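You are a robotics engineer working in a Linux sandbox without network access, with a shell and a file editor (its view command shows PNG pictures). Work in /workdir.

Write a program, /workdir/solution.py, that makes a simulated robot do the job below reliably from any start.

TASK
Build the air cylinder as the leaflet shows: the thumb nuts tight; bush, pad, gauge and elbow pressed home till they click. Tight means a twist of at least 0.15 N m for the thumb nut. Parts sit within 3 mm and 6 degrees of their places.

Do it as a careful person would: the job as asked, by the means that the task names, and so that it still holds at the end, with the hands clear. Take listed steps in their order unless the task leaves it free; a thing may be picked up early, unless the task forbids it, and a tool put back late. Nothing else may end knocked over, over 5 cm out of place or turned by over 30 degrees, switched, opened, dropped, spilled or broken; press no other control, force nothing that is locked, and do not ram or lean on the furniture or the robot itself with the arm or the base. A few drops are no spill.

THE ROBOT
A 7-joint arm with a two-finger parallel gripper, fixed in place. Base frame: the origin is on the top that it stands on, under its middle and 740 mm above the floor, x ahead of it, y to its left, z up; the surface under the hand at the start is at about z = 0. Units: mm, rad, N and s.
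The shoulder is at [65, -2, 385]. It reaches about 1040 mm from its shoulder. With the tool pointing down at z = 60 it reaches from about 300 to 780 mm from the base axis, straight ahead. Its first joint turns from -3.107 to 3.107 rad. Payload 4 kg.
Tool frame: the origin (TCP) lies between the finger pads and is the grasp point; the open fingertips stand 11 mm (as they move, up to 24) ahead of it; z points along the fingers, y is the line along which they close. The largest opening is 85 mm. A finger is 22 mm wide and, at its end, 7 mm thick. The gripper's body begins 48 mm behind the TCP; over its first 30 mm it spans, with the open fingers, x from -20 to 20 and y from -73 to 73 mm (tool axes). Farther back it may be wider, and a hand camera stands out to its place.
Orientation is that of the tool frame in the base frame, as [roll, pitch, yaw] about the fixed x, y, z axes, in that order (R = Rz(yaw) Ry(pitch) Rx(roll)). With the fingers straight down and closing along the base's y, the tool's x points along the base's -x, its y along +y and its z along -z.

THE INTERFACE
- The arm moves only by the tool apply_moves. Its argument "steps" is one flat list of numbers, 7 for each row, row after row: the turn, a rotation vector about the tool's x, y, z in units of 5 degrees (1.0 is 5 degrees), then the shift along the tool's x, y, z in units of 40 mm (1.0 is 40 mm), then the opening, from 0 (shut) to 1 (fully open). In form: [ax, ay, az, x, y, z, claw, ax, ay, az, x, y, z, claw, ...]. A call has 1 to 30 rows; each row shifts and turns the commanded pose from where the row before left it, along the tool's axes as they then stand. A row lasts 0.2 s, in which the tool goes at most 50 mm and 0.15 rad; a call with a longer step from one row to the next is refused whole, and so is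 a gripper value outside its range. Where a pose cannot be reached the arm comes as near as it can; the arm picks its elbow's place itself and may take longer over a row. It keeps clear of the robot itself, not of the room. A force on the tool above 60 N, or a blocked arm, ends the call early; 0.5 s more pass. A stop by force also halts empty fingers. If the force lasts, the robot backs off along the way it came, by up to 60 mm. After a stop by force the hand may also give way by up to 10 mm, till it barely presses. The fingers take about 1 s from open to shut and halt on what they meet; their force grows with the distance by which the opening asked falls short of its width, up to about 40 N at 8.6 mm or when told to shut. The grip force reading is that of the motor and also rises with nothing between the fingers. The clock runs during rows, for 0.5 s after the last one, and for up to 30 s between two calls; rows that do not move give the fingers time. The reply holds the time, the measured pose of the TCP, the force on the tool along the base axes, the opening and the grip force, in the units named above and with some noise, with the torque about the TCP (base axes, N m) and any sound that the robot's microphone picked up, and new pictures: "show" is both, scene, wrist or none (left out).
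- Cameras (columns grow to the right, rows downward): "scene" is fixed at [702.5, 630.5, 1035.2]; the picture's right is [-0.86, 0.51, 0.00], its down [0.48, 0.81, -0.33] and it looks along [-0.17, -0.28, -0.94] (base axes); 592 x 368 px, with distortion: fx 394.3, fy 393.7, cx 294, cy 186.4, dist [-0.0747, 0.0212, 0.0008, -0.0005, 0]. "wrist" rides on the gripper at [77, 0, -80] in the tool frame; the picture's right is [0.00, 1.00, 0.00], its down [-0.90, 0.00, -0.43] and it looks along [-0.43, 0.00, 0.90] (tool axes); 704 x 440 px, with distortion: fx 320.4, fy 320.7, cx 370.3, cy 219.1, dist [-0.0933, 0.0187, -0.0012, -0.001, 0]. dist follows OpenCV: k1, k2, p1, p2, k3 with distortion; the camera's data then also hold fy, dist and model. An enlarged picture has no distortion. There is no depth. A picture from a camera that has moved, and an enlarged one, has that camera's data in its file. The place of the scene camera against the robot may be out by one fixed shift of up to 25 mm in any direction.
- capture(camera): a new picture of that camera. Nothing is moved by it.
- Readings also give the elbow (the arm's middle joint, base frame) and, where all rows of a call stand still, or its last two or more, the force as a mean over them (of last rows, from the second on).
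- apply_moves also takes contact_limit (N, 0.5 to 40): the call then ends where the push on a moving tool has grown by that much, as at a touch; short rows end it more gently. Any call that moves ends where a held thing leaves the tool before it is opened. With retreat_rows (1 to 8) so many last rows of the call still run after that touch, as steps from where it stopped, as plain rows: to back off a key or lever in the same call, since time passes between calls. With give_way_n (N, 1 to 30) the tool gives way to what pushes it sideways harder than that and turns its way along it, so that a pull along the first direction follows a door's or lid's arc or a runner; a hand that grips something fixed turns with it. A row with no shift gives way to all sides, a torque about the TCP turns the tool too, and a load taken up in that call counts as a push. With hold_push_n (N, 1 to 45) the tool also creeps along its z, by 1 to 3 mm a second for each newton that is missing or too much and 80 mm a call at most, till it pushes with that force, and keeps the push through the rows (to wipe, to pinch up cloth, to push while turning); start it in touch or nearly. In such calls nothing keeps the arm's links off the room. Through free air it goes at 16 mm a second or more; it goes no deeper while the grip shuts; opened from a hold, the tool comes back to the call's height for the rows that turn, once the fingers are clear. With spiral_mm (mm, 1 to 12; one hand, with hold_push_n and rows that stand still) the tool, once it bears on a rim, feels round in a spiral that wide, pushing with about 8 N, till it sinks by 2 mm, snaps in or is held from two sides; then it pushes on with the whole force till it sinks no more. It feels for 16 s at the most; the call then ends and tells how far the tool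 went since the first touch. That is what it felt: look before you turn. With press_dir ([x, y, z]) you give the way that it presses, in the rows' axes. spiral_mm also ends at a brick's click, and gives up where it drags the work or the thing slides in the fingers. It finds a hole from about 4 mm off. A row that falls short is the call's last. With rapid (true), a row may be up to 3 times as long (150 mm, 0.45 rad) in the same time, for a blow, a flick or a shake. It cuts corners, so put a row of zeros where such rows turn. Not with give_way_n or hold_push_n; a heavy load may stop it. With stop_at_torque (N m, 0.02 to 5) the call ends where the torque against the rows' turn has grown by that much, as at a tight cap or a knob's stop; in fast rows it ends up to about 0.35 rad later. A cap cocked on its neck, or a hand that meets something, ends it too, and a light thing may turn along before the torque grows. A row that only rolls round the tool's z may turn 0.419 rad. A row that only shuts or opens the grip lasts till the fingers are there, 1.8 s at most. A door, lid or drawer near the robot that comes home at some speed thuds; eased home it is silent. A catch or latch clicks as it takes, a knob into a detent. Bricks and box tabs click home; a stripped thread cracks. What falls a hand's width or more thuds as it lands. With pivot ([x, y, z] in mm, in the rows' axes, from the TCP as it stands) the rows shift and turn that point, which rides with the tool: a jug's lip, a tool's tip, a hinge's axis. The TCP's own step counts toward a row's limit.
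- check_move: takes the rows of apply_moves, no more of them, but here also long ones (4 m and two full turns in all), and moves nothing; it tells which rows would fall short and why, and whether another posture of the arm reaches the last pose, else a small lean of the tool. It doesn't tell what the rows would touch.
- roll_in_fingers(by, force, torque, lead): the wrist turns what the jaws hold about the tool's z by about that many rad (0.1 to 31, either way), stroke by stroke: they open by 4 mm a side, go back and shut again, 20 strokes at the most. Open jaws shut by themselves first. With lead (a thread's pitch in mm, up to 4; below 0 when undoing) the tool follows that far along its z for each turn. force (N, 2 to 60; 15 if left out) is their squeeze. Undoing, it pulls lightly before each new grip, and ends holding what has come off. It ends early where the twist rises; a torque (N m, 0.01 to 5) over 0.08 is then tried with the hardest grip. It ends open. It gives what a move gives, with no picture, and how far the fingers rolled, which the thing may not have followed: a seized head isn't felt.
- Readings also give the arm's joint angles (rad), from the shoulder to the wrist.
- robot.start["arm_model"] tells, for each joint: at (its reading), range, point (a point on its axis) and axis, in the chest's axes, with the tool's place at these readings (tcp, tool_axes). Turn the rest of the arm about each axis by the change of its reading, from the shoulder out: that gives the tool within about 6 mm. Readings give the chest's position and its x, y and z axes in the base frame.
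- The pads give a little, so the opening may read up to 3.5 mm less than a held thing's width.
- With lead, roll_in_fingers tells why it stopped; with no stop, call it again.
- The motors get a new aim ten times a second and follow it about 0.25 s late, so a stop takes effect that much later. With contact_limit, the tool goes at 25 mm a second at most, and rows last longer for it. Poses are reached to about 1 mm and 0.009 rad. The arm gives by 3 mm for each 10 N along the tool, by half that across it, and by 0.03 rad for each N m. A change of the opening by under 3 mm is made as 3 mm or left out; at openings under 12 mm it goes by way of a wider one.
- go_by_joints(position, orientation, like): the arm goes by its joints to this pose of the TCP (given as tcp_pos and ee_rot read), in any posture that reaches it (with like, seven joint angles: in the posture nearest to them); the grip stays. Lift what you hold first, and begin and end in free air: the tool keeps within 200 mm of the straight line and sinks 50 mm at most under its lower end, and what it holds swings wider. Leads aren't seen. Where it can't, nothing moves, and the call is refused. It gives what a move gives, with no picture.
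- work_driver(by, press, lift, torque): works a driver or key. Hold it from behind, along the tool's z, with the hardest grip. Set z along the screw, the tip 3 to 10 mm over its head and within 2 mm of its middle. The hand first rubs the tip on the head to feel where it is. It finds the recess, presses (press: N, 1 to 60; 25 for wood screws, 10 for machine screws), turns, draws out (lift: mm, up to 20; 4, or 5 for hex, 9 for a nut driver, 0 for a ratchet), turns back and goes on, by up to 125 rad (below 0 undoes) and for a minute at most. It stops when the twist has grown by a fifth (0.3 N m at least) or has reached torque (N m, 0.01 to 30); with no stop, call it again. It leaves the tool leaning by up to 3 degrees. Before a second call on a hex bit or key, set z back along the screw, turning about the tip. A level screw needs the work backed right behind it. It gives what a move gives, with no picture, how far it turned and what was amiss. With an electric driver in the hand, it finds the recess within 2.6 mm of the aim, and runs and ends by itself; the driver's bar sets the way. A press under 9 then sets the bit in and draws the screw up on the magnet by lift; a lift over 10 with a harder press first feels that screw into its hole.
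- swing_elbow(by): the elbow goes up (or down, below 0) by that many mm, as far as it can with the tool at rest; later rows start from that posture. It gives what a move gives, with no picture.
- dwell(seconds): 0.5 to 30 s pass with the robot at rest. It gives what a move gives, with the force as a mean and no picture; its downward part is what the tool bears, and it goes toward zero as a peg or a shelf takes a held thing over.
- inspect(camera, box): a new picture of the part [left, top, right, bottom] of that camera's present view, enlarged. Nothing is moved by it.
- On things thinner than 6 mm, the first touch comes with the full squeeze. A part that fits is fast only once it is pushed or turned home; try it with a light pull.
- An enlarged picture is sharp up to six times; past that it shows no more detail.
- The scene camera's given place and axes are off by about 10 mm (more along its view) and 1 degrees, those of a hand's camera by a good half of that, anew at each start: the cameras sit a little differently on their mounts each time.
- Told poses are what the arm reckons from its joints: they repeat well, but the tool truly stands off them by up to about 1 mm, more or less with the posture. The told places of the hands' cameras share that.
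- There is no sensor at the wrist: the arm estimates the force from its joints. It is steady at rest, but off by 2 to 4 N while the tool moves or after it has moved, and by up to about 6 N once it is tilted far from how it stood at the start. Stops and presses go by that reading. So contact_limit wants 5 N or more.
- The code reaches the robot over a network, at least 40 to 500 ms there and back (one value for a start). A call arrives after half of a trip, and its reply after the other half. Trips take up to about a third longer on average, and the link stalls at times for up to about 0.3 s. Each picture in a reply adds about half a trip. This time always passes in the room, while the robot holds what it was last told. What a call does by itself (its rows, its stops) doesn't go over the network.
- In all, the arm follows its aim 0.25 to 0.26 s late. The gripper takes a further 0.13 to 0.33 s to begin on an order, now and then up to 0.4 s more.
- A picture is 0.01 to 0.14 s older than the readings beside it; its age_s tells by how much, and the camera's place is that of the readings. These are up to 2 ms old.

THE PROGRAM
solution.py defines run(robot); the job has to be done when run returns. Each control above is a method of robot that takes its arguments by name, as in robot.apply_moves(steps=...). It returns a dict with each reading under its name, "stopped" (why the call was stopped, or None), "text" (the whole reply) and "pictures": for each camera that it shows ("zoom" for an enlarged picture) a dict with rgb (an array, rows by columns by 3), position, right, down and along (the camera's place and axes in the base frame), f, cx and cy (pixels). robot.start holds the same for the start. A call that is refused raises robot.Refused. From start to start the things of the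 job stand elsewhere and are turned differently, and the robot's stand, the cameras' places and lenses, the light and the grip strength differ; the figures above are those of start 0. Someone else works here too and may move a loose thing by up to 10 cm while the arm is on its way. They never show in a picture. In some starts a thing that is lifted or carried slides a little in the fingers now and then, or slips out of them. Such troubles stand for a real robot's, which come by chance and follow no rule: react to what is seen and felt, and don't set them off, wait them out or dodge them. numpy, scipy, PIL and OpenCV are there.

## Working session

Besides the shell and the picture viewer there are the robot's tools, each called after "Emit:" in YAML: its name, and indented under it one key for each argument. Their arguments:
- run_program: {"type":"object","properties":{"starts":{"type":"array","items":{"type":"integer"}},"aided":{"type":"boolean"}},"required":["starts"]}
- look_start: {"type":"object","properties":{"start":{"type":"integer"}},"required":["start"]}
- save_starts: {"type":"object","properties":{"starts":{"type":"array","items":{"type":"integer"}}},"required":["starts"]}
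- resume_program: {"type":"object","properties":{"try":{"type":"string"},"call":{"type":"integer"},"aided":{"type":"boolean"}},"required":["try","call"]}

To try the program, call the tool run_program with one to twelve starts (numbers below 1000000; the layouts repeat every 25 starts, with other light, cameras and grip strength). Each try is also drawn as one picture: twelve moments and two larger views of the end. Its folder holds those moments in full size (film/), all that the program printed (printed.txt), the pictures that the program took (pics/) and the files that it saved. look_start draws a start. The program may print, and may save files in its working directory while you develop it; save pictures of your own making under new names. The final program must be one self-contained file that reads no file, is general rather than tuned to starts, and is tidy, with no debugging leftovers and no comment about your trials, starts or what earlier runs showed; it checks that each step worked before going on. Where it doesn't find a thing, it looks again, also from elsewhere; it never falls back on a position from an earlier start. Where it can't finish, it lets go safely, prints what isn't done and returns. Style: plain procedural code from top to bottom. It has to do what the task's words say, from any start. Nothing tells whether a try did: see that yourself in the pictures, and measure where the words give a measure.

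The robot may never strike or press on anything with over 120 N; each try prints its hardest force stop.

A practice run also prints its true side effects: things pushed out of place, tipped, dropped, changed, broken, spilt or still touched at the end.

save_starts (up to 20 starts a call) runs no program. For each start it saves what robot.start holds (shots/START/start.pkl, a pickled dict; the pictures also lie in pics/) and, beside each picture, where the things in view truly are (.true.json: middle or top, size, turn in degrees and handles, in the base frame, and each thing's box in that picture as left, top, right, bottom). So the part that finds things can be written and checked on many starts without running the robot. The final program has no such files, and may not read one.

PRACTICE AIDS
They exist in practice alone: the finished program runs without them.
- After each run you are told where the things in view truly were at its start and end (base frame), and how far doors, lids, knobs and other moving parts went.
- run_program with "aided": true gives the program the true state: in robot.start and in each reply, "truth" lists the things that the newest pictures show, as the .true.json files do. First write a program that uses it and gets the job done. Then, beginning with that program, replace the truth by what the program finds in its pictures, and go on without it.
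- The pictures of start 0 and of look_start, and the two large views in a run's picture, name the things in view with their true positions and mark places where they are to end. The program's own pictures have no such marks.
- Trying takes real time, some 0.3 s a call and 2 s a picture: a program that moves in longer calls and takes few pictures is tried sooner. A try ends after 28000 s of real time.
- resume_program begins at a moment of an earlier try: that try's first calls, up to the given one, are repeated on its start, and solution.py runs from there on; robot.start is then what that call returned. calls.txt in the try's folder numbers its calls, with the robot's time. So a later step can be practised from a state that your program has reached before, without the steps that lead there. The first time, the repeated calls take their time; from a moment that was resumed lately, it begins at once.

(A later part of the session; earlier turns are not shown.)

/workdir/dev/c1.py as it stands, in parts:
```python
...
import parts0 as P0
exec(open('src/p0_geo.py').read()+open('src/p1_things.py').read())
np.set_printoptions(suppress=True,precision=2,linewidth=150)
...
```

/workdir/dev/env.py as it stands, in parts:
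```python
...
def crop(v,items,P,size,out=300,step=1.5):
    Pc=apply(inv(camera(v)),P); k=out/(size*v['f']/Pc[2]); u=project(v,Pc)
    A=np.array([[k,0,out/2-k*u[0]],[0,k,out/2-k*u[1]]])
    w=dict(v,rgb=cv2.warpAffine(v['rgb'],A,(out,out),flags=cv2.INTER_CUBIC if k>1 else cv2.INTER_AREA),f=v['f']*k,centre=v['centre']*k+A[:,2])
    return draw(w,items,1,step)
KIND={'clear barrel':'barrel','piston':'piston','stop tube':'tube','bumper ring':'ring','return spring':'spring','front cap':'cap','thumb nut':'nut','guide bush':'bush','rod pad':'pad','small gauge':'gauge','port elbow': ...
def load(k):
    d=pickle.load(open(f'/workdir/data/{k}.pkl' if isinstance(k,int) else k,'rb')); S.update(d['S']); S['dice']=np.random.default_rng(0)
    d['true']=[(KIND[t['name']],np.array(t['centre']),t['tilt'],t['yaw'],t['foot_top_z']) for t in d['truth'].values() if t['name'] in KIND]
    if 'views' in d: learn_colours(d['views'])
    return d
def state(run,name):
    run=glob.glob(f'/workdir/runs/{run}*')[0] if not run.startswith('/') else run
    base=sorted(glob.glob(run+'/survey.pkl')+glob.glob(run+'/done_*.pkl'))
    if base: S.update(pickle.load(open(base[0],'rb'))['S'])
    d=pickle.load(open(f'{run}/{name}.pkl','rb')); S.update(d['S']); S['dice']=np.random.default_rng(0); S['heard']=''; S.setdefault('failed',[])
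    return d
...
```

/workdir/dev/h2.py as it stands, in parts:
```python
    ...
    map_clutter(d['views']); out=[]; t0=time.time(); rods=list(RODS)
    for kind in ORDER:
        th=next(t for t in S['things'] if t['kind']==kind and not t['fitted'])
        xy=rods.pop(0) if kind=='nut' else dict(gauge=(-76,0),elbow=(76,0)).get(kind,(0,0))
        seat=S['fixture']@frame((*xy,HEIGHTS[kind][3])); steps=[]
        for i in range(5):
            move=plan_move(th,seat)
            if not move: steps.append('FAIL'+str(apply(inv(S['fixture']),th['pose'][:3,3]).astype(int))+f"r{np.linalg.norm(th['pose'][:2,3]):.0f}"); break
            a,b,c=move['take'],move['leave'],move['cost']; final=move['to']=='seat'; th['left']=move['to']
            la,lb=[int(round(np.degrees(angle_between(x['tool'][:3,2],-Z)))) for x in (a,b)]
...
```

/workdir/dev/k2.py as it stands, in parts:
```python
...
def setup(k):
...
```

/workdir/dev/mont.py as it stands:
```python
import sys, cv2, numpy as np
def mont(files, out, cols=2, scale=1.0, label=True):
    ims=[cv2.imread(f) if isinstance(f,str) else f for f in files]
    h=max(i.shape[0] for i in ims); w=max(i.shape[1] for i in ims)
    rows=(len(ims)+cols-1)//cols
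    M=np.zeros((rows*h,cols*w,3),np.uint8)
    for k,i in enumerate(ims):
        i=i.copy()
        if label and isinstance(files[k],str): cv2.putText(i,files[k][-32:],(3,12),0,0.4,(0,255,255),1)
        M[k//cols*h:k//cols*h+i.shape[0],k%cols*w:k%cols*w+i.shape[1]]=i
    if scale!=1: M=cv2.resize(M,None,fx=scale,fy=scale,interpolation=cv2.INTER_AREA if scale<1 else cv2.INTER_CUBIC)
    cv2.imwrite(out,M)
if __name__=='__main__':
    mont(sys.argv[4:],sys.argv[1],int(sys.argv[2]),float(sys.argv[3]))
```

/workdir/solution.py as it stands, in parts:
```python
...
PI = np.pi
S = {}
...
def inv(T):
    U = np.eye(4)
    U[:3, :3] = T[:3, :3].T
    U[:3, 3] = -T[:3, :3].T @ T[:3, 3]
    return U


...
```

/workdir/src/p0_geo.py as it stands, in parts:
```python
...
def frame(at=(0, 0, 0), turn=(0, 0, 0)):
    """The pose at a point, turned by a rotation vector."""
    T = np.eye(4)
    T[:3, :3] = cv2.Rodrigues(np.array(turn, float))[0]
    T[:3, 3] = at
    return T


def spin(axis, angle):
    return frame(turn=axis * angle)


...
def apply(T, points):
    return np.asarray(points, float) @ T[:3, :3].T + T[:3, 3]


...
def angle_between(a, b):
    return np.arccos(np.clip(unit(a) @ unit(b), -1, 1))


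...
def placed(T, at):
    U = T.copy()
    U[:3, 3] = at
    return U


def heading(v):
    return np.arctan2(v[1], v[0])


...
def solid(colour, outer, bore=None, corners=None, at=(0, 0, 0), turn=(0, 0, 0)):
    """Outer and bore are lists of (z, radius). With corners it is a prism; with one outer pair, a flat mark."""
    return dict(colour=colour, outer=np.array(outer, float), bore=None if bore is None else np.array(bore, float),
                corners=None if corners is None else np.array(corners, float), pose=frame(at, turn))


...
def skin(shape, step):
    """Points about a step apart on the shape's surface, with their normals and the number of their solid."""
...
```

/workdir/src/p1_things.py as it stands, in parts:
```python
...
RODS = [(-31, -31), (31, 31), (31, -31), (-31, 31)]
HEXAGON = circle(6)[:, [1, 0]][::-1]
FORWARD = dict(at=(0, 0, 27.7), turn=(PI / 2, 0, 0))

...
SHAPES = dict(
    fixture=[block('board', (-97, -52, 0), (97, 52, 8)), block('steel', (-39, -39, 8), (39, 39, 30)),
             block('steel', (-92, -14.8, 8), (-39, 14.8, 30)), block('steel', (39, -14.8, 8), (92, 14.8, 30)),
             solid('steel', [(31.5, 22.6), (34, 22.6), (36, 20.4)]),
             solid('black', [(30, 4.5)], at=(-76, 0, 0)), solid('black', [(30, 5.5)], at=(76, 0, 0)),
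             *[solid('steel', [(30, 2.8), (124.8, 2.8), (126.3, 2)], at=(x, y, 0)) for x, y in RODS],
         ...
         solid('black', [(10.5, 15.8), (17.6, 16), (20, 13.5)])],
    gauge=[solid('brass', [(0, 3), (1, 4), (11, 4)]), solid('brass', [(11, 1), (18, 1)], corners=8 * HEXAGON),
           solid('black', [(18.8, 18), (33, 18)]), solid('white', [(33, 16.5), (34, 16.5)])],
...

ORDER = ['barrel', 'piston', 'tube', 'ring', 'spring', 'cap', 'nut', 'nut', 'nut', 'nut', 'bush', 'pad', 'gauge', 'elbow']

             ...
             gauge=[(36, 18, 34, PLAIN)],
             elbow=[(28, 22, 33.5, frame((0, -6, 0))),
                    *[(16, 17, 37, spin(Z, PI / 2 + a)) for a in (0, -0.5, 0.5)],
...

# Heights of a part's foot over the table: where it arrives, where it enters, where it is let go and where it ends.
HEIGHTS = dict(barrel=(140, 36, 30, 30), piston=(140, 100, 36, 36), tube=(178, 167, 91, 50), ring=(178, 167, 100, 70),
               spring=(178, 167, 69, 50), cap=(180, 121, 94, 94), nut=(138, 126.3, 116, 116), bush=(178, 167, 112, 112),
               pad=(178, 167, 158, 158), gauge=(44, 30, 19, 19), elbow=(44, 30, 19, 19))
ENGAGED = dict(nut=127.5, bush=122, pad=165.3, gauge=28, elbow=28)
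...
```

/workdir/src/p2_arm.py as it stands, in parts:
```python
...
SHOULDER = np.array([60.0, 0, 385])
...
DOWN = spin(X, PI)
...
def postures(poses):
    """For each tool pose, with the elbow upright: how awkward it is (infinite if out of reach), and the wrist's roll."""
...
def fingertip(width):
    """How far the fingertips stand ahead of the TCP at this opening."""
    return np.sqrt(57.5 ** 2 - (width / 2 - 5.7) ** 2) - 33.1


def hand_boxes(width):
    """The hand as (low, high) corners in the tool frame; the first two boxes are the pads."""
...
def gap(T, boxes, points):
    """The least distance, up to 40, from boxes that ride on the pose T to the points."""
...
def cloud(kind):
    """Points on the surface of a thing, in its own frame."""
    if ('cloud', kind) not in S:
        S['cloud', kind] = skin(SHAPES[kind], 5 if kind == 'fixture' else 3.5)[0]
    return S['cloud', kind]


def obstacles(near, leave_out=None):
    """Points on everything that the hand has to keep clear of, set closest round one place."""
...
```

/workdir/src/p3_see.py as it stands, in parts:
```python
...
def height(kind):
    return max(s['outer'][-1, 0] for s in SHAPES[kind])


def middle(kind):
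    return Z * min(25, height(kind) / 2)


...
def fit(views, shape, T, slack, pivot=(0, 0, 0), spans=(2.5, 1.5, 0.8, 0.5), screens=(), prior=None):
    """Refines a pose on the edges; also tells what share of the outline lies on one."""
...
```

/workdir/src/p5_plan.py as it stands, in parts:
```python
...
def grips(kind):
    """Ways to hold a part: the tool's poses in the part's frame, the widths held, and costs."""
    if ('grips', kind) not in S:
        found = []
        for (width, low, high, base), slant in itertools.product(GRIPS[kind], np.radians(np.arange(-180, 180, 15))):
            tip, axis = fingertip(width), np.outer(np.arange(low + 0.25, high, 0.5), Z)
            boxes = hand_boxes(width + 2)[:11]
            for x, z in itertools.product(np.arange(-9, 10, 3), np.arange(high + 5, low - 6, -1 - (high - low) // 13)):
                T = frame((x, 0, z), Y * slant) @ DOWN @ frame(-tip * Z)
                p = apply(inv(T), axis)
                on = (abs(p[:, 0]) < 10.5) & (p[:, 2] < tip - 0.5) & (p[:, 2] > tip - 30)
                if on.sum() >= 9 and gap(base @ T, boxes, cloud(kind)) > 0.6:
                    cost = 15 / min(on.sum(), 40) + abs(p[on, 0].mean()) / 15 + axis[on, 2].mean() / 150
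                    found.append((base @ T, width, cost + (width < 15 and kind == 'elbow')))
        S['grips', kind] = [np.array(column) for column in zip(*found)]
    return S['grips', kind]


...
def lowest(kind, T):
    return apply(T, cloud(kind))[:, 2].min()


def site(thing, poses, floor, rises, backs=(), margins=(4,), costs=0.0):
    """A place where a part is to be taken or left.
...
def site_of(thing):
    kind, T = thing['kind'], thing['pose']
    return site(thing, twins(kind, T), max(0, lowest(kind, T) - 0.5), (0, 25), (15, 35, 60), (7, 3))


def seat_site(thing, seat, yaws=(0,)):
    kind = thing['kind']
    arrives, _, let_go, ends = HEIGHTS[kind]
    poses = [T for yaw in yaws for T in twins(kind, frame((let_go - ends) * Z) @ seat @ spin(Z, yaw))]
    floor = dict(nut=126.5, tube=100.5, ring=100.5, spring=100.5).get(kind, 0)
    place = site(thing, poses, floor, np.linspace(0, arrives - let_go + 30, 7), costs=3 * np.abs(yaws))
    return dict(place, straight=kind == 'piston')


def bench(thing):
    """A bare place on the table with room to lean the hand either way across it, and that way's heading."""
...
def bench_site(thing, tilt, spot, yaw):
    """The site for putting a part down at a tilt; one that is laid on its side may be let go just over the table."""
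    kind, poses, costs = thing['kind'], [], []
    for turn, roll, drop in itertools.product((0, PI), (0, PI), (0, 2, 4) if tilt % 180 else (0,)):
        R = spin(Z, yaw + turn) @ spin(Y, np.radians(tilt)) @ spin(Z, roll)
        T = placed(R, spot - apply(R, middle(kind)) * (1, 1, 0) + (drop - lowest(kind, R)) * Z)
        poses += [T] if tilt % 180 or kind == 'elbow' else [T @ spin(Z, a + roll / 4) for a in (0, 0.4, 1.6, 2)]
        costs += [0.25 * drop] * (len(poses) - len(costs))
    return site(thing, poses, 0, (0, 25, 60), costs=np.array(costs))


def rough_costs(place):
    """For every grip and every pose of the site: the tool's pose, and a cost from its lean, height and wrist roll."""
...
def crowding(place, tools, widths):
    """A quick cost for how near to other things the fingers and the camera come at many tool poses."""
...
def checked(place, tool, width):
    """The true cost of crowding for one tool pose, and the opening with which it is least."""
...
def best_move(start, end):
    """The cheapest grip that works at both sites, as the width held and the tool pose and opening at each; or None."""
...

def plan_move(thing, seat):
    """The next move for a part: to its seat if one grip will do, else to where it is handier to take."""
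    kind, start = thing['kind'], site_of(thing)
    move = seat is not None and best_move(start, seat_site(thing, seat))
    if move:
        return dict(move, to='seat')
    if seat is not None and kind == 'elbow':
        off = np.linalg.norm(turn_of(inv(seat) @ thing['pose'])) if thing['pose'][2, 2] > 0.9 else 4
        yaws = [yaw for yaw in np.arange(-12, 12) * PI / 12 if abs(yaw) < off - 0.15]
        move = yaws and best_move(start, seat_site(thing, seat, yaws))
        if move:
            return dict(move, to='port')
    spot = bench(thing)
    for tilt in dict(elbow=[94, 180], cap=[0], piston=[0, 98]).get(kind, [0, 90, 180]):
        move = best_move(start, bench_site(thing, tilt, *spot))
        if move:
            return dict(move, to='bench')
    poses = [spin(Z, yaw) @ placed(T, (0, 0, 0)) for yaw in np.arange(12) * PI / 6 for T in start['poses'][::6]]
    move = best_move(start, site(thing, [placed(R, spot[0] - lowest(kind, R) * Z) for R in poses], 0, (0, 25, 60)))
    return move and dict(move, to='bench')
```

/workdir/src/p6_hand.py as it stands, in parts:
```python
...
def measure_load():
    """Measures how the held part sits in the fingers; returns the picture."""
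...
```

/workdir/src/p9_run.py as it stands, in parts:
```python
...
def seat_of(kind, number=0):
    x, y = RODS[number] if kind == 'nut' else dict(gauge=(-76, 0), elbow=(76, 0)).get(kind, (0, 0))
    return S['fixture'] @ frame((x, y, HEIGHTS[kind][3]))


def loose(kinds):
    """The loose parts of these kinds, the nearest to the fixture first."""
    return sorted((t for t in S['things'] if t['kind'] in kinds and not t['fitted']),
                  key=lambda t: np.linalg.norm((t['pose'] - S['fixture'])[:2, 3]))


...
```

```bash
cd /workdir && python3 - <<'E'
import re
p='src/p1_things.py'; s=open(p).read()
s=s.replace("FORWARD = dict(at=(0, 0, 27.7), turn=(PI / 2, 0, 0))","FORWARD = dict(at=(0, 0, 28), turn=(PI / 2, 0, 0))")
a=s.index("    gauge=[solid('brass', [(0, 3)"); b=s.index("ORDER = [")
s=s[:a]+"""    gauge=[solid('brass', [(0, 2.8), (1.2, 4), (10.2, 4)]), solid('brass', [(10.2, 1), (17.5, 1)], corners=8.6 * HEXAGON),
           solid('black', [(19.4, 18), (33, 18)]), solid('white', [(33, 16.5), (34.2, 16.5)])],
    elbow=[solid('brass', [(0, 3.75), (1.25, 5), (10, 5)]), solid('brass', [(10, 1), (16, 1)], corners=9.3 * HEXAGON),
           solid('black', [(16, 8), (35, 8), (37, 6)]), solid('black', [(0, 6.5), (19.2, 6.5)], **FORWARD),
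           solid('red', [(19.2, 5.9), (22, 5.9)], [(19.2, 2.75), (22, 2.75)], **FORWARD)])

"""+s[b:]
s=s.replace("gauge=(44, 30, 19, 19), elbow=(44, 30, 19, 19))","gauge=(44, 30, 20, 20), elbow=(44, 30, 20, 20))")
open(p,'w').write(s)
E
cat > /tmp/a.py <<'E'
exec(open('/workdir/dev/env.py').read())
ims=[]
for run,name in (('029_start11','load94'),('029_start11','load103'),('029_start11','load120'),('029_start2','load68'),('029_start5','load106'),('029_start11','load179')):
    d=state(run,name); kind=d['kind']; own=dict(d['views'][0],tool=np.eye(4)); T=d['found']
    t=d['truth']['small gauge' if kind=='gauge' else 'port elbow']
    c=apply(inv(S['tool']),t['centre']); U=placed(T,T[:3,3]+c-apply(T,(0,0,17.1)))
    ims.append(crop(own,[(SHAPES[kind],T)]+([(SHAPES[kind],U,(0,255,0))] if kind=='gauge' else []),apply(T,Z*height(kind)/2),80,440,2.0))
mont(ims,'/tmp/m.png',3)
E
python3 /tmp/a.py
```

```text
(no output)
```

View /tmp/m.png

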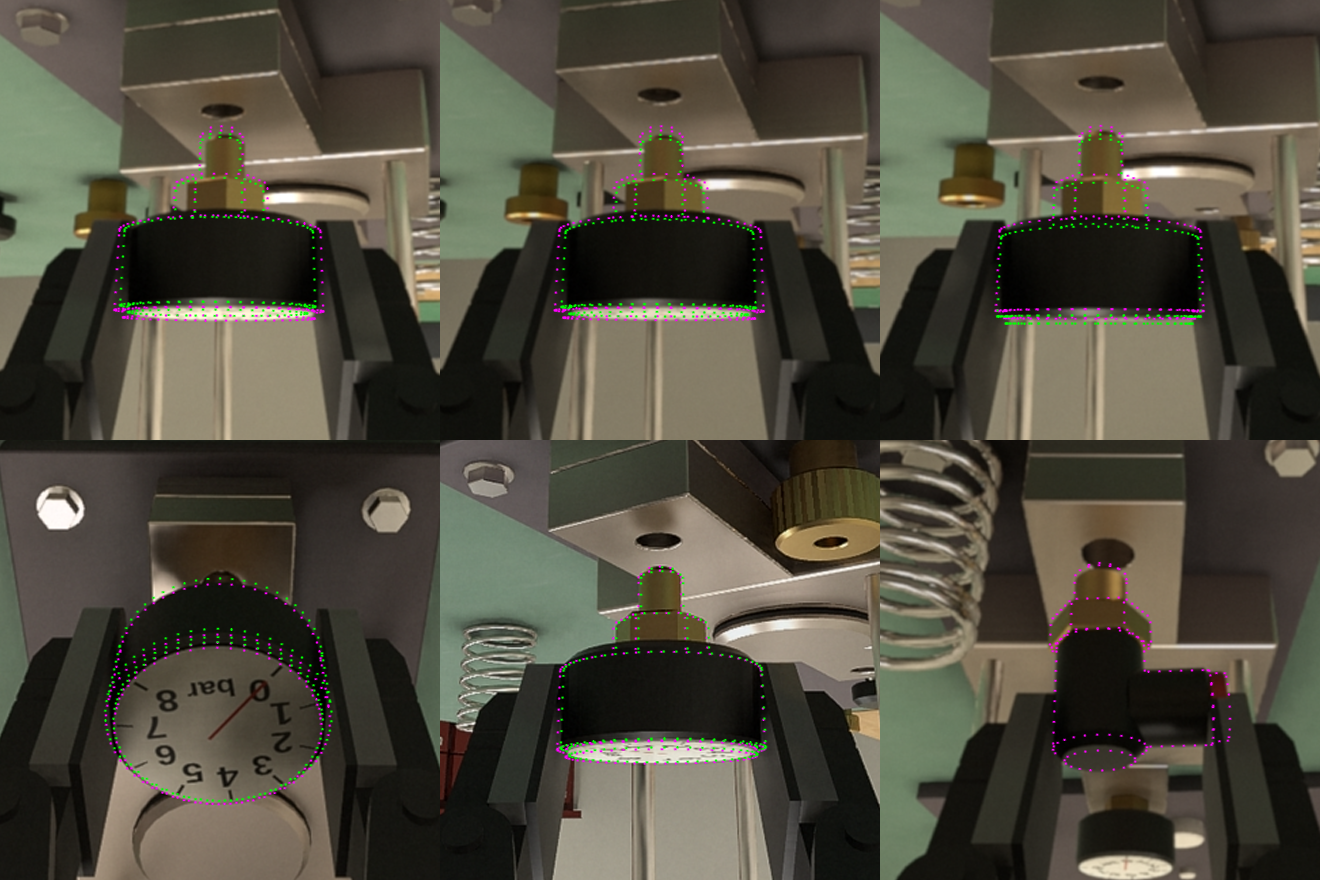

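```bash
cd /workdir && sed -i "s/solid('black', \[(19.4, 18), (33, 18)\])/solid('black', [(17.5, 16.2), (19.4, 18), (33, 18)])/" src/p1_things.py && cat > dev/m1.py <<'E'
exec(open('/workdir/dev/env.py').read())
import re
NAME={v:k for k,v in KIND.items()}
def keep(*a,**k): pass
_D=dict(calls=0)
kinds=sys.argv[2:]
for run in sorted(glob.glob(f'/workdir/runs/{sys.argv[1]}*')):
    for f in sorted(glob.glob(run+'/load*.pkl'),key=lambda f:int(re.findall(r'\d+',f)[-1])):
        d=pickle.load(open(f,'rb'))
        if d['kind'] not in kinds: continue
        d=state(run,f.split('/')[-1][:-4]); kind=d['kind']
        mid=Z*height(kind)/2 if kind!='elbow' else np.array([0,-5.5,18.5])
        ts=[t for t in d['truth'].values() if t['name']==NAME[kind]]
        est=apply(S['tool']@d['found'],mid); t=min(ts,key=lambda t:np.linalg.norm(est-t['centre']))
        c=apply(inv(S['tool']),t['centre'])
        S['held']['grip']=d['grip']; picture=lambda *a: d['views'][0]
        measure_load()
        e=[(apply(T,mid)-c)[[0,2]].round(1) for T in (d['grip'],d['found'],S['held']['grip'])]
        print(run[-7:],f.split('/')[-1][4:-4],kind,'slant',int(np.degrees(heading(-d['grip'][[2,0],2]))),'prior',e[0],'old',e[1],'new',e[2])
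E
python3 dev/m1.py 029 gauge elbow
```

```text
_start0 66 gauge slant 14 prior [0.1 0.3] old [-0.6  0.4] new [-0.5  0.6]
_start0 71 gauge slant 15 prior [-0.7 -0.9] old [-0.6 -0.9] new [-0.6 -0.6]
_start0 100 elbow slant 105 prior [ 0.6 -0.2] old [-0.2  0.2] new [-0.3  0.9]
_start0 124 elbow slant 30 prior [-0.2 -0.7] old [ 0.6 -1.1] new [-0.7  0.7]
_start0 133 elbow slant 34 prior [ 0.9 -0.9] old [ 0.8 -0.7] new [-0.   0.4]
start10 71 elbow slant 105 prior [-0.8 -0.1] old [-3.1  3.6] new [-1.7  1.3]
start10 105 elbow slant 90 prior [ 1.2 -1.3] old [-0.3  1.3] new [ 0.  -0.1]
start10 128 gauge slant 14 prior [-0.4 -0.2] old [-1.3  0.1] new [-0.9 -0.1]
start10 163 elbow slant 44 prior [-0.1 -1.9] old [ 0.2 -2.1] new [-0.9 -0.1]
start11 70 gauge slant -135 prior [-0.7  0.1] old [-0.6 -0.3] new [-1.5  1.6]
start11 94 gauge slant 45 prior [ 0.8 -5.1] old [ 4.6 -6.5] new [ 0.9 -2.1]
start11 103 gauge slant 46 prior [ 4.9 -6.4] old [ 5.2 -6.8] new [ 2.5 -3.7]
start11 111 gauge slant 46 prior [ 4.9 -6.6] old [ 6.1 -8.2] new [ 2.1 -3.7]
start11 120 gauge slant 48 prior [ 6.7 -7.4] old [ 2.5 -1.5] new [-0.8  3. ]
start11 157 elbow slant 60 prior [ 0.1 -0.3] old [ 0.9 -0.3] new [-0.1  1.7]
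start11 179 elbow slant 30 prior [-0.7 -1.1] old [0.4 0.4] new [-0.7  1.6]
start11 186 elbow slant 35 prior [ 0.5 -0.1] old [-0.2 -0.2] new [-0.9  1.2]
start13 80 gauge slant 29 prior [-0.1 -1.1] old [ 0.3 -1.6] new [ 1.1 -2.2]
start19 79 elbow slant 22 prior [-0.5 -0.4] old [-0.5 -0. ] new [-0.6  0.1]
start19 99 gauge slant 14 prior [ 1.  -0.9] old [ 0.3 -0.9] new [ 0.5 -0.9]
start19 106 gauge slant 15 prior [-0.7 -0.7] old [-0.7 -0.7] new [-0.5 -0.6]
start19 156 elbow slant 178 prior [0.5 0.3] old [ 3.  -2.6] new [0.2 0.4]
start19 193 elbow slant -9 prior [-0.5  0.6] old [ 2.1 -1.8] new [-0.5  0.6]
start19 231 elbow slant -60 prior [ 1.2 -2.3] old [ 0.6 -1.6] new [ 0.1 -0.9]
start19 252 elbow slant -60 prior [-0.6  0.7] old [ 2.1 -2. ] new [ 0.  -0.1]
start19 274 elbow slant -60 prior [-1.  -0.4] old [ 1.2 -2.3] new [-0.7 -0. ]
start19 295 elbow slant -60 prior [ 1.8 -1.3] old [ 1.9 -1.3] new [ 0.8 -0.4]
start19 319 elbow slant -59 prior [-0.3 -0.6] old [ 2.2 -2.7] new [-0.7 -0. ]
start19 327 elbow slant -54 prior [ 2.3 -2.7] old [ 0.6 -1.4] new [-0.6 -0.5]
start19 346 elbow slant -59 prior [ 0.9 -0.5] old [ 2.5 -2.4] new [ 0.4 -0.5]
start19 367 elbow slant -60 prior [-0.4 -0.6] old [ 1.1 -1.7] new [-0.3 -0.4]
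_start2 68 gauge slant 0 prior [-0.2 -0.3] old [-1.5  0.6] new [-1.2  0.4]
_start2 77 gauge slant 0 prior [-1.4  0.4] old [-1.5  0.5] new [-1.1  0.3]
_start2 110 elbow slant -160 prior [ 0.9 -0.2] old [-0.1 -0.1] new [-0.3  0.5]
_start2 131 elbow slant -159 prior [ 0.3 -0.3] old [-0.4 -0.5] new [-0.1 -0.2]
_start2 154 elbow slant 30 prior [ 0.1 -0.4] old [ 1.2 -2.2] new [-1.3  1.3]
_start2 162 elbow slant 31 prior [ 0.8 -2.2] old [ 0.2 -1.1] new [-1.   0.5]
_start3 86 gauge slant 14 prior [-0.2 -0.3] old [-1.7 -0.3] new [-1.2 -0.6]
_start3 95 gauge slant 14 prior [-1.3 -0.1] old [-1.3 -0. ] new [-0.8 -0.3]
_start3 128 elbow slant 149 prior [-0.3 -1. ] old [-0.9  1.1] new [-6.7  8. ]
_start3 160 elbow slant -150 prior [ 1.6 -0.7] old [ 0.7 -1.7] new [-0.  -1.1]
_start3 181 elbow slant 166 prior [0.3 0.2] old [ 2.3 -3.9] new [-0.5 -0.8]
_start3 201 elbow slant -60 prior [ 1.  -1.9] old [-1.8 -0.1] new [-1.  -0.2]
_start3 206 elbow slant -61 prior [-1.7 -0.3] old [-1.8 -0.1] new [-1.  -0.2]
_start3 293 elbow slant 172 prior [0.2 0.6] old [-0.9 -1.3] new [-1.3 -0.3]
_start3 322 elbow slant 60 prior [-0.4 -0.2] old [ 2.1 -4.2] new [-0.7 -0.1]
_start3 328 elbow slant 64 prior [ 1.6 -4.5] old [ 1.7 -4.7] new [-0.9 -0.7]
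_start3 359 elbow slant 90 prior [ 1.1 -0.7] old [-0.8 -0.9] new [-1.5  0.7]
_start3 383 elbow slant 59 prior [-0.1 -0.4] old [ 0.7 -2.6] new [-0.8 -0. ]
_start3 390 elbow slant 59 prior [ 0.5 -2.4] old [ 1.4 -3.7] new [-1.3  0.4]
_start3 417 elbow slant -86 prior [-0.2  1.6] old [-0.2 -0.9] new [-0.8 -0.5]
_start3 439 elbow slant -59 prior [ 1.  -1.7] old [-1.9 -0.4] new [-2.5  1.1]
_start5 81 gauge slant -149 prior [-0.3  0.5] old [-1.   0.8] new [-0.8  0.5]
_start5 106 gauge slant 45 prior [-0.2  0.6] old [ 0.8 -1.4] new [ 1.4 -2. ]
_start5 113 gauge slant 45 prior [ 1.2 -1.6] old [ 1.5 -2. ] new [ 1.9 -2.2]
_start5 145 elbow slant -150 prior [-0.2  0.4] old [ 2.3 -2.6] new [-0.6  0.6]
_start5 166 elbow slant 179 prior [0.4 0.6] old [ 1.2 -1.2] new [ 0.3 -0.2]
_start5 185 elbow slant 72 prior [1.2 0.5] old [ 2.5 -1.3] new [0.6 0.3]
_start5 216 elbow slant -175 prior [0.3 0.2] old [ 2.  -2.7] new [ 0.  -0.7]
_start5 237 elbow slant -60 prior [ 0.9 -1.2] old [-1.3  1.2] new [-0.9  1.5]
_start5 259 elbow slant -60 prior [-1.7  0.4] old [ 1.  -1.7] new [-1.   0.6]
_start5 283 elbow slant -60 prior [ 0.4 -0.5] old [-0.8  1. ] new [-0.6  1.5]
_start5 303 elbow slant -60 prior [-0.7  1.1] old [ 1.3 -1. ] new [-0.6  1. ]
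_start5 342 elbow slant -131 prior [1.5 0.6] old [ 2.2 -0. ] new [-0.   2.5]
_start5 361 elbow slant 36 prior [ 0.6 -1.7] old [ 2.4 -2.1] new [-0.4  1. ]
_start5 381 elbow slant -48 prior [ 1.9 -0.6] old [ 2.9 -2.8] new [ 0.2 -0.1]
_start5 401 elbow slant 68 prior [ 1.3 -0.6] old [ 3.1 -3.5] new [ 0.6 -0.8]
_start9 69 gauge slant 15 prior [-1.3 -0.2] old [-1.3  1. ] new [-0.7  0.6]
_start9 114 elbow slant -150 prior [ 0.2 -0.5] old [-2.2  2.6] new [-1.   2.1]
_start9 135 elbow slant 160 prior [0.6 0.5] old [ 3.3 -3. ] new [0. 1.]
_start9 156 elbow slant -60 prior [ 1.1 -2.3] old [ 0.7 -1.2] new [-0.3 -0.2]
_start9 176 elbow slant -60 prior [ 2.3 -0.8] old [ 2.  -0.2] new [0.6 0.8]
```

```bash
cd /workdir && python3 - <<'E'
def sub(p,a,b,n=1):
    s=open(p).read(); assert s.count(a)>=1,(p,a); s=s.replace(a,b) if n==0 else s.replace(a,b,n); open(p,'w').write(s)
p='src/p1_things.py'
s=open(p).read(); a=s.index("             elbow=[(28, 22, 33.5"); b=s.index("# Heights of a part's foot")
s=s[:a]+"""             elbow=[(27.2, 25.5, 30.5, frame((0, -5.6, 0))),
                    *[(16, 17, 35, spin(Z, PI / 2 + a)) for a in (0, -0.5, 0.5)],
                    *[(16.1, 10, 16, spin(Z, a)) for a in (-PI / 6, PI / 6)],
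                    *[(13, 9, 19, frame(**FORWARD) @ spin(Z, a)) for a in (0, -0.4, 0.4)],
                    *[(10, 1, 9.5, spin(Z, a)) for a in (0, -0.4, 0.4)],
                    *[(37, -4, 4, frame((0, 0, 18.5), Z * a) @ spin(X, PI / 2)) for a in (0, PI / 2)]])

"""+s[b:]
open(p,'w').write(s)
p='src/p5_plan.py'
sub(p,"        found = []\n        for (width","        found, body = [], cloud(kind)\n        body = body[body[:, 1] > -19.3] if kind == 'elbow' else body\n        for (width")
sub(p,"gap(base @ T, boxes, cloud(kind)) > 0.6","gap(base @ T, boxes, body) > 0.6")
sub(p,"costs=3 * np.abs(yaws))","costs=np.minimum(6 * np.abs(yaws), 1.5 + 0.3 * np.abs(yaws)))")
sub(p,"""    for turn, roll, drop in itertools.product((0, PI), (0, PI), (0, 2, 4) if tilt % 180 else (0,)):
        R = spin(Z, yaw + turn) @ spin(Y, np.radians(tilt)) @ spin(Z, roll)
""","""    skews = (0, -PI / 6, PI / 6) if kind == 'elbow' and tilt % 180 else (0,)
    for turn, roll, skew, drop in itertools.product((0, PI), (0, PI), skews, (0, 2, 4) if tilt % 180 else (0,)):
        R = spin(Z, yaw + turn) @ spin(Y, np.radians(tilt)) @ spin(Z, roll + skew)
""")
sub(p,"costs += [0.25 * drop] *","costs += [0.25 * drop + abs(skew)] *")
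s=open(p).read(); a=s.index("def plan_move")
s=s[:a]+'''def sweeps(elbow, seat, side):
    """Ways of the shut fingertips along one side of the elbow's outlet, as it turns in its port by steps of 15 degrees.

    Each begins with the outlet to the front and goes as far as there is room; the most upright hands come first."""
    points, boxes, surface = obstacles(seat[:3, 3], elbow), hand_boxes(0), skin(SHAPES['elbow'][:4], 1.5)[0]
    ways = []
    for lean, twist in itertools.product((0, 0.15, 0.3, 0.45), (0, PI, -0.5, 0.5, PI - 0.5, PI + 0.5)):
        ways.append([])
        for yaw in side * np.arange(15) * PI / 12:
            pose = seat @ spin(Z, yaw)
            T = placed(seat @ spin(Y, lean) @ spin(Z, twist) @ DOWN, apply(pose, (0, -18, 24))) @ frame(-fingertip(0) * Z)
            a, b = ((end - apply(inv(T) @ pose, surface)) / (1e-9 - side * pose[:3, 0] @ T[:3, :3])
                    for end in (boxes[1, 0], boxes[0, 1]))
            near, far = np.minimum(a, b).max(1), np.maximum(a, b).min(1)
            T = frame(side * far[far > near].max() * pose[:3, 0]) @ T
            if np.isinf(postures([T, frame(40 * Z) @ T])[0]).any() or min(gap(frame(z * Z) @ T, boxes, points) for z in (0, 20, 40)) < 3:
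                break
            ways[-1].append(T)
    return ways


def askew(pose, seat):
    return heading((inv(seat) @ pose)[:3, 0])


def stands_in(thing, seat):
    """Whether a part stands in its seat, though perhaps not yet home or facing the right way."""
    kind, off = thing['kind'], inv(seat) @ thing['pose']
    highest = ENGAGED[kind] - HEIGHTS[kind][3] if kind in ENGAGED else 3
    return np.hypot(*off[:2, 3]) < 2.5 and -3 < off[2, 3] < highest and off[2, 2] > 0.99


def plan_elbow(elbow, seat, start):
    """The elbow may go into its port facing any way from which it can then be swivelled to the front."""
    ways = {side: sweeps(elbow, seat, side) for side in (1, -1)}
    yaws = [0] + [side * k * PI / 12 for side in ways for k in range(1, max(map(len, ways[side])) - 3)]
    if stands_in(elbow, seat):
        yaw = askew(elbow['pose'], seat)
        for angle in (yaw, yaw - np.sign(yaw) * 2 * PI) if abs(yaw) > 0.3 else ():
            steps = int(abs(angle) * 12 / PI + 2.9)
            for way in ways[np.sign(angle)]:
                if len(way) >= steps and not any(T is not None and np.allclose(T, way[0]) for T in S['failed']):
                    return dict(to='front', way=way[:steps][::-1])
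        yaws = [0] + [a for a in np.arange(-12, 12) * PI / 12 if 0 < abs(a) < abs(yaw) - 0.15]
    move = best_move(start, seat_site(elbow, seat, yaws))
    return move and dict(move, to='port' if abs(askew(move['leave']['pose'], seat)) > 0.01 else 'seat')


def plan_move(thing, seat):
    """The next move for a part: to its seat if one grip will do, else to where it is handier to take."""
    kind, start = thing['kind'], site_of(thing)
    if seat is not None:
        move = plan_elbow(thing, seat, start) if kind == 'elbow' else best_move(start, seat_site(thing, seat))
        if move:
            return dict({'to': 'seat'}, **move)
    spot = bench(thing)
    for tilt in dict(elbow=[94, 180], cap=[0], piston=[0, 98]).get(kind, [0, 90, 180]):
        move = best_move(start, bench_site(thing, tilt, *spot))
        if move:
            return dict(move, to='bench')
    poses = [spin(Z, yaw) @ placed(T, (0, 0, 0)) for yaw in np.arange(12) * PI / 6 for T in start['poses'][::6]]
    move = best_move(start, site(thing, [placed(R, spot[0] - lowest(kind, R) * Z) for R in poses], 0, (0, 25, 60)))
    return move and dict(move, to='bench')
'''
s=s.replace("T is not None and np.allclose","np.allclose")
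open(p,'w').write(s)

p='dev/h2.py'
sub(p,"            a,b,c=move['take']","            if move['to']=='front':\n                steps.append('SW%d'%round(np.degrees(angle_between(move['way'][0][:3,2],-Z)))); th['pose']=frame(2*Z)@seat@spin(Z,-0.2); continue\n            a,b,c=move['take']")
sub(p,"for i in range(5):","for i in range(7):")
sub(p,"    for kind in ORDER:\n","    for kind in ORDER:\n        if os.environ.get('ONLY',kind)!=kind:\n            th=next(t for t in S['things'] if t['kind']==kind and not t['fitted']); xy=rods.pop(0) if kind=='nut' else dict(gauge=(-76,0),elbow=(76,0)).get(kind,(0,0))\n            th.update(pose=S['fixture']@frame((*xy,HEIGHTS[kind][3])),fitted=True); continue\n")
E
(ONLY=elbow python3 dev/h2.py 0 1 2 3 4 5 6 7 8 9 10 11 12 > /tmp/h_a.txt 2>&1 &) ; ONLY=elbow python3 dev/h2.py 13 14 15 16 17 18 19 20 21 22 23 24 > /tmp/h_b.txt 2>&1; sleep 20; cat /tmp/h_a.txt /tmp/h_b.txt
```

```text
0 14s elbow 21>26B94:3.1 49>45:5.6
1 17s elbow 45>41B94:3.8 56>45P-45:6.8 SW26 15>15:2.2
2 4s elbow 19>4B94:2.0 34>60:5.8
3 20s elbow 30>30B180:2.6 45>41B94:3.8 4>4B94:2.3 30>4B94:1.8 34>60P105:6.5 SW0 15>15:2.2
13 13s elbow FAIL[-70 -17  19]r475
14 12s elbow 8>4B94:2.1 64>30P-30:6.4 SW26 15>15:2.2
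15 14s elbow 39>4B94:3.8 4>4B94:2.2 4>4B94:2.2 4>4B94:2.2 4>4B94:2.2 4>4B94:2.2 4>4B94:2.2
16 4s elbow 65>30:6.4
Traceback (most recent call last):
  File "/workdir/dev/h2.py", line 5, in <module>
    d=load(k); furnish(S['fixture']); S['table']=0; S['held']=None
  File "<string>", line 23, in load
FileNotFoundError: [Errno 2] No such file or directory: '/workdir/data/17.pkl'
```

```bash
cd /workdir && ls data; ONLY=elbow python3 dev/h2.py 18 19 20 21 22 23 24 2>&1 | tail; sleep 30; cat /tmp/h_a.txt
```

```text
0.pkl
1.pkl
10.pkl
11.pkl
12.pkl
13.pkl
14.pkl
15.pkl
16.pkl
18.pkl
19.pkl
2.pkl
20.pkl
21.pkl
22.pkl
23.pkl
24.pkl
3.pkl
4.pkl
5.pkl
6.pkl
7.pkl
8.pkl
9.pkl
gt.pkl
r0.pkl
r1.pkl
18 12s elbow FAIL[277 174  11]r938
19 20s elbow 32>32B95:5.1 15>16B94:2.4 4>4B94:1.9 4>4B94:1.9 4>4B94:1.9 4>4B94:1.9 4>4B94:1.9
20 17s elbow 9>4B94:1.8 4>4B94:1.6 64>30P-30:6.3 SW26 15>15:2.2
21 27s elbow 27>41B94:3.2 4>4B94:1.9 4>4B94:1.9 4>4B94:1.9 4>4B94:1.9 4>4B94:1.9 4>4B94:1.9
22 21s elbow 45>41B94:3.7 4>4B94:2.6 4>4B94:2.6 4>4B94:2.6 4>4B94:2.6 4>4B94:2.6 4>4B94:2.6
23 15s elbow 19>19B94:3.6 64>30:4.8
24 29s elbow 28>41B94:3.2 56>45P-75:7.0 SW26 15>15:2.2
0 14s elbow 21>26B94:3.1 49>45:5.6
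1 17s elbow 45>41B94:3.8 56>45P-45:6.8 SW26 15>15:2.2
2 4s elbow 19>4B94:2.0 34>60:5.8
3 20s elbow 30>30B180:2.6 45>41B94:3.8 4>4B94:2.3 30>4B94:1.8 34>60P105:6.5 SW0 15>15:2.2
4 7s elbow 6>16B94:2.6 64>30:4.8
5 25s elbow 15>15B180:2.0 45>41B94:3.8 4>4B94:2.3 30>4B94:1.8 34>60P105:6.5 SW0 15>15:2.2
6 6s elbow 30>56B94:5.5 45>60:6.5
7 9s elbow 8>4B94:1.8 64>30:4.8
8 25s elbow 11>11B94:3.1 4>4B94:1.6 4>4B94:1.6 4>4B94:1.6 4>4B94:1.6 4>4B94:1.6 4>4B94:1.6
9 25s elbow 45>41B94:3.7 4>4B94:1.9 4>4B94:1.9 4>4B94:1.9 4>4B94:1.9 4>4B94:1.9 4>4B94:1.9
10 14s elbow 14>4B94:4.7 49>45:4.7
11 13s elbow 7>4B94:2.2 64>30:4.8
12 23s elbow 22>19B94:4.2 4>4B94:2.5 64>30P-30:6.4 SW26 15>15:2.2
```

```bash
cd /workdir && cat > /tmp/a.py <<'E'
__name__='x'
exec(open('/workdir/dev/k2.py').read())
for k in map(int,sys.argv[1:]):
    d=setup(k); rods=list(RODS)
    for kind in ORDER[:-1]:
        th=next(t for t in S['things'] if t['kind']==kind and not t['fitted']); xy=rods.pop(0) if kind=='nut' else dict(gauge=(-76,0),elbow=(76,0)).get(kind,(0,0))
        th.update(pose=S['fixture']@frame((*xy,HEIGHTS[kind][3])),fitted=True)
    th=loose(['elbow'])[0]; seat=seat_of('elbow')
    print(k,'seat',seat[:3,3],'base in fixture',apply(inv(S['fixture']),SHOULDER),'sweeps',[[len(w) for w in sweeps(th,seat,s)] for s in (1,-1)])
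    yaws=np.arange(-12,12)*PI/12
    pl=seat_site(th,seat,yaws); tools,c=rough_costs(pl); holds,widths,own=grips('elbow')
    spot=bench(th); b=bench_site(th,94,*spot); b['poses']=b['poses'][[0,9]]; b['costs']=0
    st=site_of(dict(th,pose=b['poses'][0])); 
    for side in (0,1):
        th['pose']=b['poses'][side]; st=site_of(th); t0,c0=rough_costs(st); g=np.isfinite(c0[:,0])
        out=[]
        for i,y in enumerate(yaws):
            f=np.isfinite(c[:,i])&g
            n=f.sum(); m=0
            if n:
                cr=crowding(pl,tools[f,i],widths[f]); ok=np.isfinite(cr)
                m=sum(np.isfinite(checked(pl,t,w)[0]) for t,w in list(zip(tools[f,i][ok],widths[f][ok]))[:12])
            if n: out.append(f'{np.degrees(y):.0f}:{n}/{m}')
        print('  up',th['pose'][2,:3].round(1),'grips',g.sum(),' '.join(out))
E
python3 /tmp/a.py 8 9 15 19 22
```

```text
8 seat [ 617.83 -226.01   19.55] base in fixture [-479.14 -232.55  385.45] sweeps [[10, 0, 7, 10, 0, 0, 13, 0, 9, 11, 9, 0, 14, 9, 11, 12, 11, 0, 0, 0, 0, 0, 0, 0], [0, 0, 0, 0, 0, 0, 1, 0, 0, 0, 0, 0, 2, 0, 0, 0, 0, 0, 5, 0, 1, 0, 1, 0]]
  up [-1.   0.  -0.1] grips 161 -105:4/0 -90:4/0 -75:12/0 -60:13/0 -45:13/0 -30:13/0 -15:7/0 0:4/0 45:4/0 60:7/0 75:13/0 90:13/0 105:13/4 120:7/5 135:4/4
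  up [ 1.   0.  -0.1] grips 169 -180:13/0 -135:13/0 -120:13/0 -105:13/0 -90:13/0 -75:13/2 -60:12/8 -45:4/4 -30:4/4 90:4/0 105:7/0 120:13/0 135:13/0 150:13/0 165:13/0
9 seat [ 616.17 -225.34   19.87] base in fixture [-476.74 -233.62  385.13] sweeps [[10, 0, 7, 10, 0, 0, 13, 0, 9, 11, 9, 0, 14, 9, 11, 12, 11, 0, 0, 0, 0, 0, 0, 0], [0, 0, 0, 0, 0, 0, 1, 0, 0, 0, 0, 0, 2, 0, 0, 0, 0, 0, 6, 0, 1, 0, 1, 0]]
  up [-1.   0.  -0.1] grips 198 -90:1/0 -75:9/0 -60:10/0 -45:10/0 -30:10/0 -15:4/0 60:4/0 75:10/0 90:10/0 105:10/4 120:4/3 135:1/0
  up [ 1.   0.  -0.1] grips 207 -180:15/0 -165:1/0 -150:1/0 -135:16/0 -120:16/0 -105:16/0 -90:16/0 -75:15/1 -60:14/6 -45:6/6 -30:6/6 90:7/0 105:10/0 120:16/0 135:16/0 150:16/0 165:16/0
15 seat [453.94 173.73  19.91] base in fixture [469.83 173.99 385.09] sweeps [[10, 0, 7, 0, 0, 6, 0, 0, 0, 0, 0, 0, 0, 0, 0, 0, 0, 0, 15, 0, 12, 13, 12, 13], [0, 0, 0, 0, 0, 0, 0, 0, 0, 0, 0, 0, 0, 0, 0, 0, 0, 0, 15, 0, 1, 0, 0, 0]]
  up [-1.   0.  -0.1] grips 211 -180:7/5 -165:1/0 -150:2/0 -135:7/5 -120:9/8 -105:2/0 -90:8/0 -75:15/0 -60:16/0 -45:17/0 -30:16/0 -15:10/0 0:1/0 45:1/0 60:10/0 75:16/0 90:17/0 105:16/4 120:16/9 135:8/6 150:1/0 165:9/8
  up [ 1.   0.  -0.1] grips 221 -180:4/0 -165:3/0 -150:3/0 -135:4/0 -120:4/0 -105:10/0 -90:11/0 -75:11/2 -60:11/8 -45:11/8 -30:11/8 -15:10/7 0:7/2 15:1/0 30:2/0 45:2/0 60:10/7 75:11/0 90:11/0 105:11/0 120:11/0 135:11/0 150:10/0 165:9/0
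19 seat [645.37 226.9   19.72] base in fixture [-508.93 -228.05  385.28] sweeps [[10, 0, 7, 10, 0, 0, 13, 0, 9, 11, 9, 0, 0, 0, 0, 0, 0, 0, 0, 0, 0, 0, 0, 0], [0, 0, 0, 0, 0, 0, 1, 0, 0, 0, 0, 0, 2, 0, 0, 0, 0, 0, 0, 0, 0, 0, 0, 0]]
  up [-1.   0.  -0.1] grips 192 -90:1/0 -75:4/0 -60:10/0 -45:10/0 -30:10/0 -15:4/0 45:1/0 60:4/0 75:10/0 90:9/0 105:10/4 120:4/3
  up [ 1.   0.  -0.1] grips 201 -180:15/0 -165:1/0 -150:1/0 -135:16/0 -120:16/0 -105:16/0 -90:15/0 -75:15/1 -60:9/3 -45:6/6 90:7/0 105:10/0 120:16/0 135:16/0 150:16/0 165:15/0
22 seat [453.3  272.66  20.53] base in fixture [469.17 272.85 384.47] sweeps [[10, 0, 7, 0, 0, 6, 4, 0, 6, 4, 6, 4, 0, 0, 0, 0, 0, 0, 15, 3, 12, 13, 0, 13], [0, 0, 0, 0, 0, 0, 1, 0, 0, 0, 0, 0, 0, 0, 0, 0, 0, 0, 15, 0, 1, 0, 0, 0]]
  up [-1.   0.  -0.1] grips 255 -180:7/5 -165:10/7 -150:2/0 -135:2/0 -120:9/8 -105:7/0 -90:8/0 -75:15/0 -60:16/0 -45:17/0 -30:16/0 -15:10/0 0:10/0 60:9/0 75:10/0 90:16/0 105:16/4 120:16/9 135:16/12 150:11/9 165:8/6
  up [ 1.   0.  -0.1] grips 263 -180:9/0 -165:9/0 -150:6/0 -135:6/0 -120:9/0 -105:10/0 -90:16/0 -75:16/1 -60:16/6 -45:16/12 -30:16/11 -15:16/9 0:16/12 15:15/12 30:1/0 45:1/0 60:16/8 75:16/0 90:16/0 105:16/0 120:16/0 135:16/0 150:15/0 165:9/0
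```

```bash
cd /workdir && cat > /tmp/b.py <<'E'
exec(open('/workdir/dev/env.py').read())
import re
ims=[]
for run in ('029_start0','029_start2','029_start11','029_start10'):
    for f in sorted(glob.glob(f'runs/{run}/check_elbow*.pkl'))[-1:]:
        d=state(run,f.split('/')[-1][:-4])
        T,a=fit(d['views'],SHAPES['elbow'],d['seat']@frame(1*Z),(1,1,2,.02,.02,.08),middle('elbow'))
        for v in d['views']: ims.append(crop(v,[(SHAPES['elbow'],T)],apply(T,(0,0,18)),45,330,2.5))
mont(ims,'/tmp/m.png',4)
E
python3 /tmp/b.py
```

```text
(no output)
```

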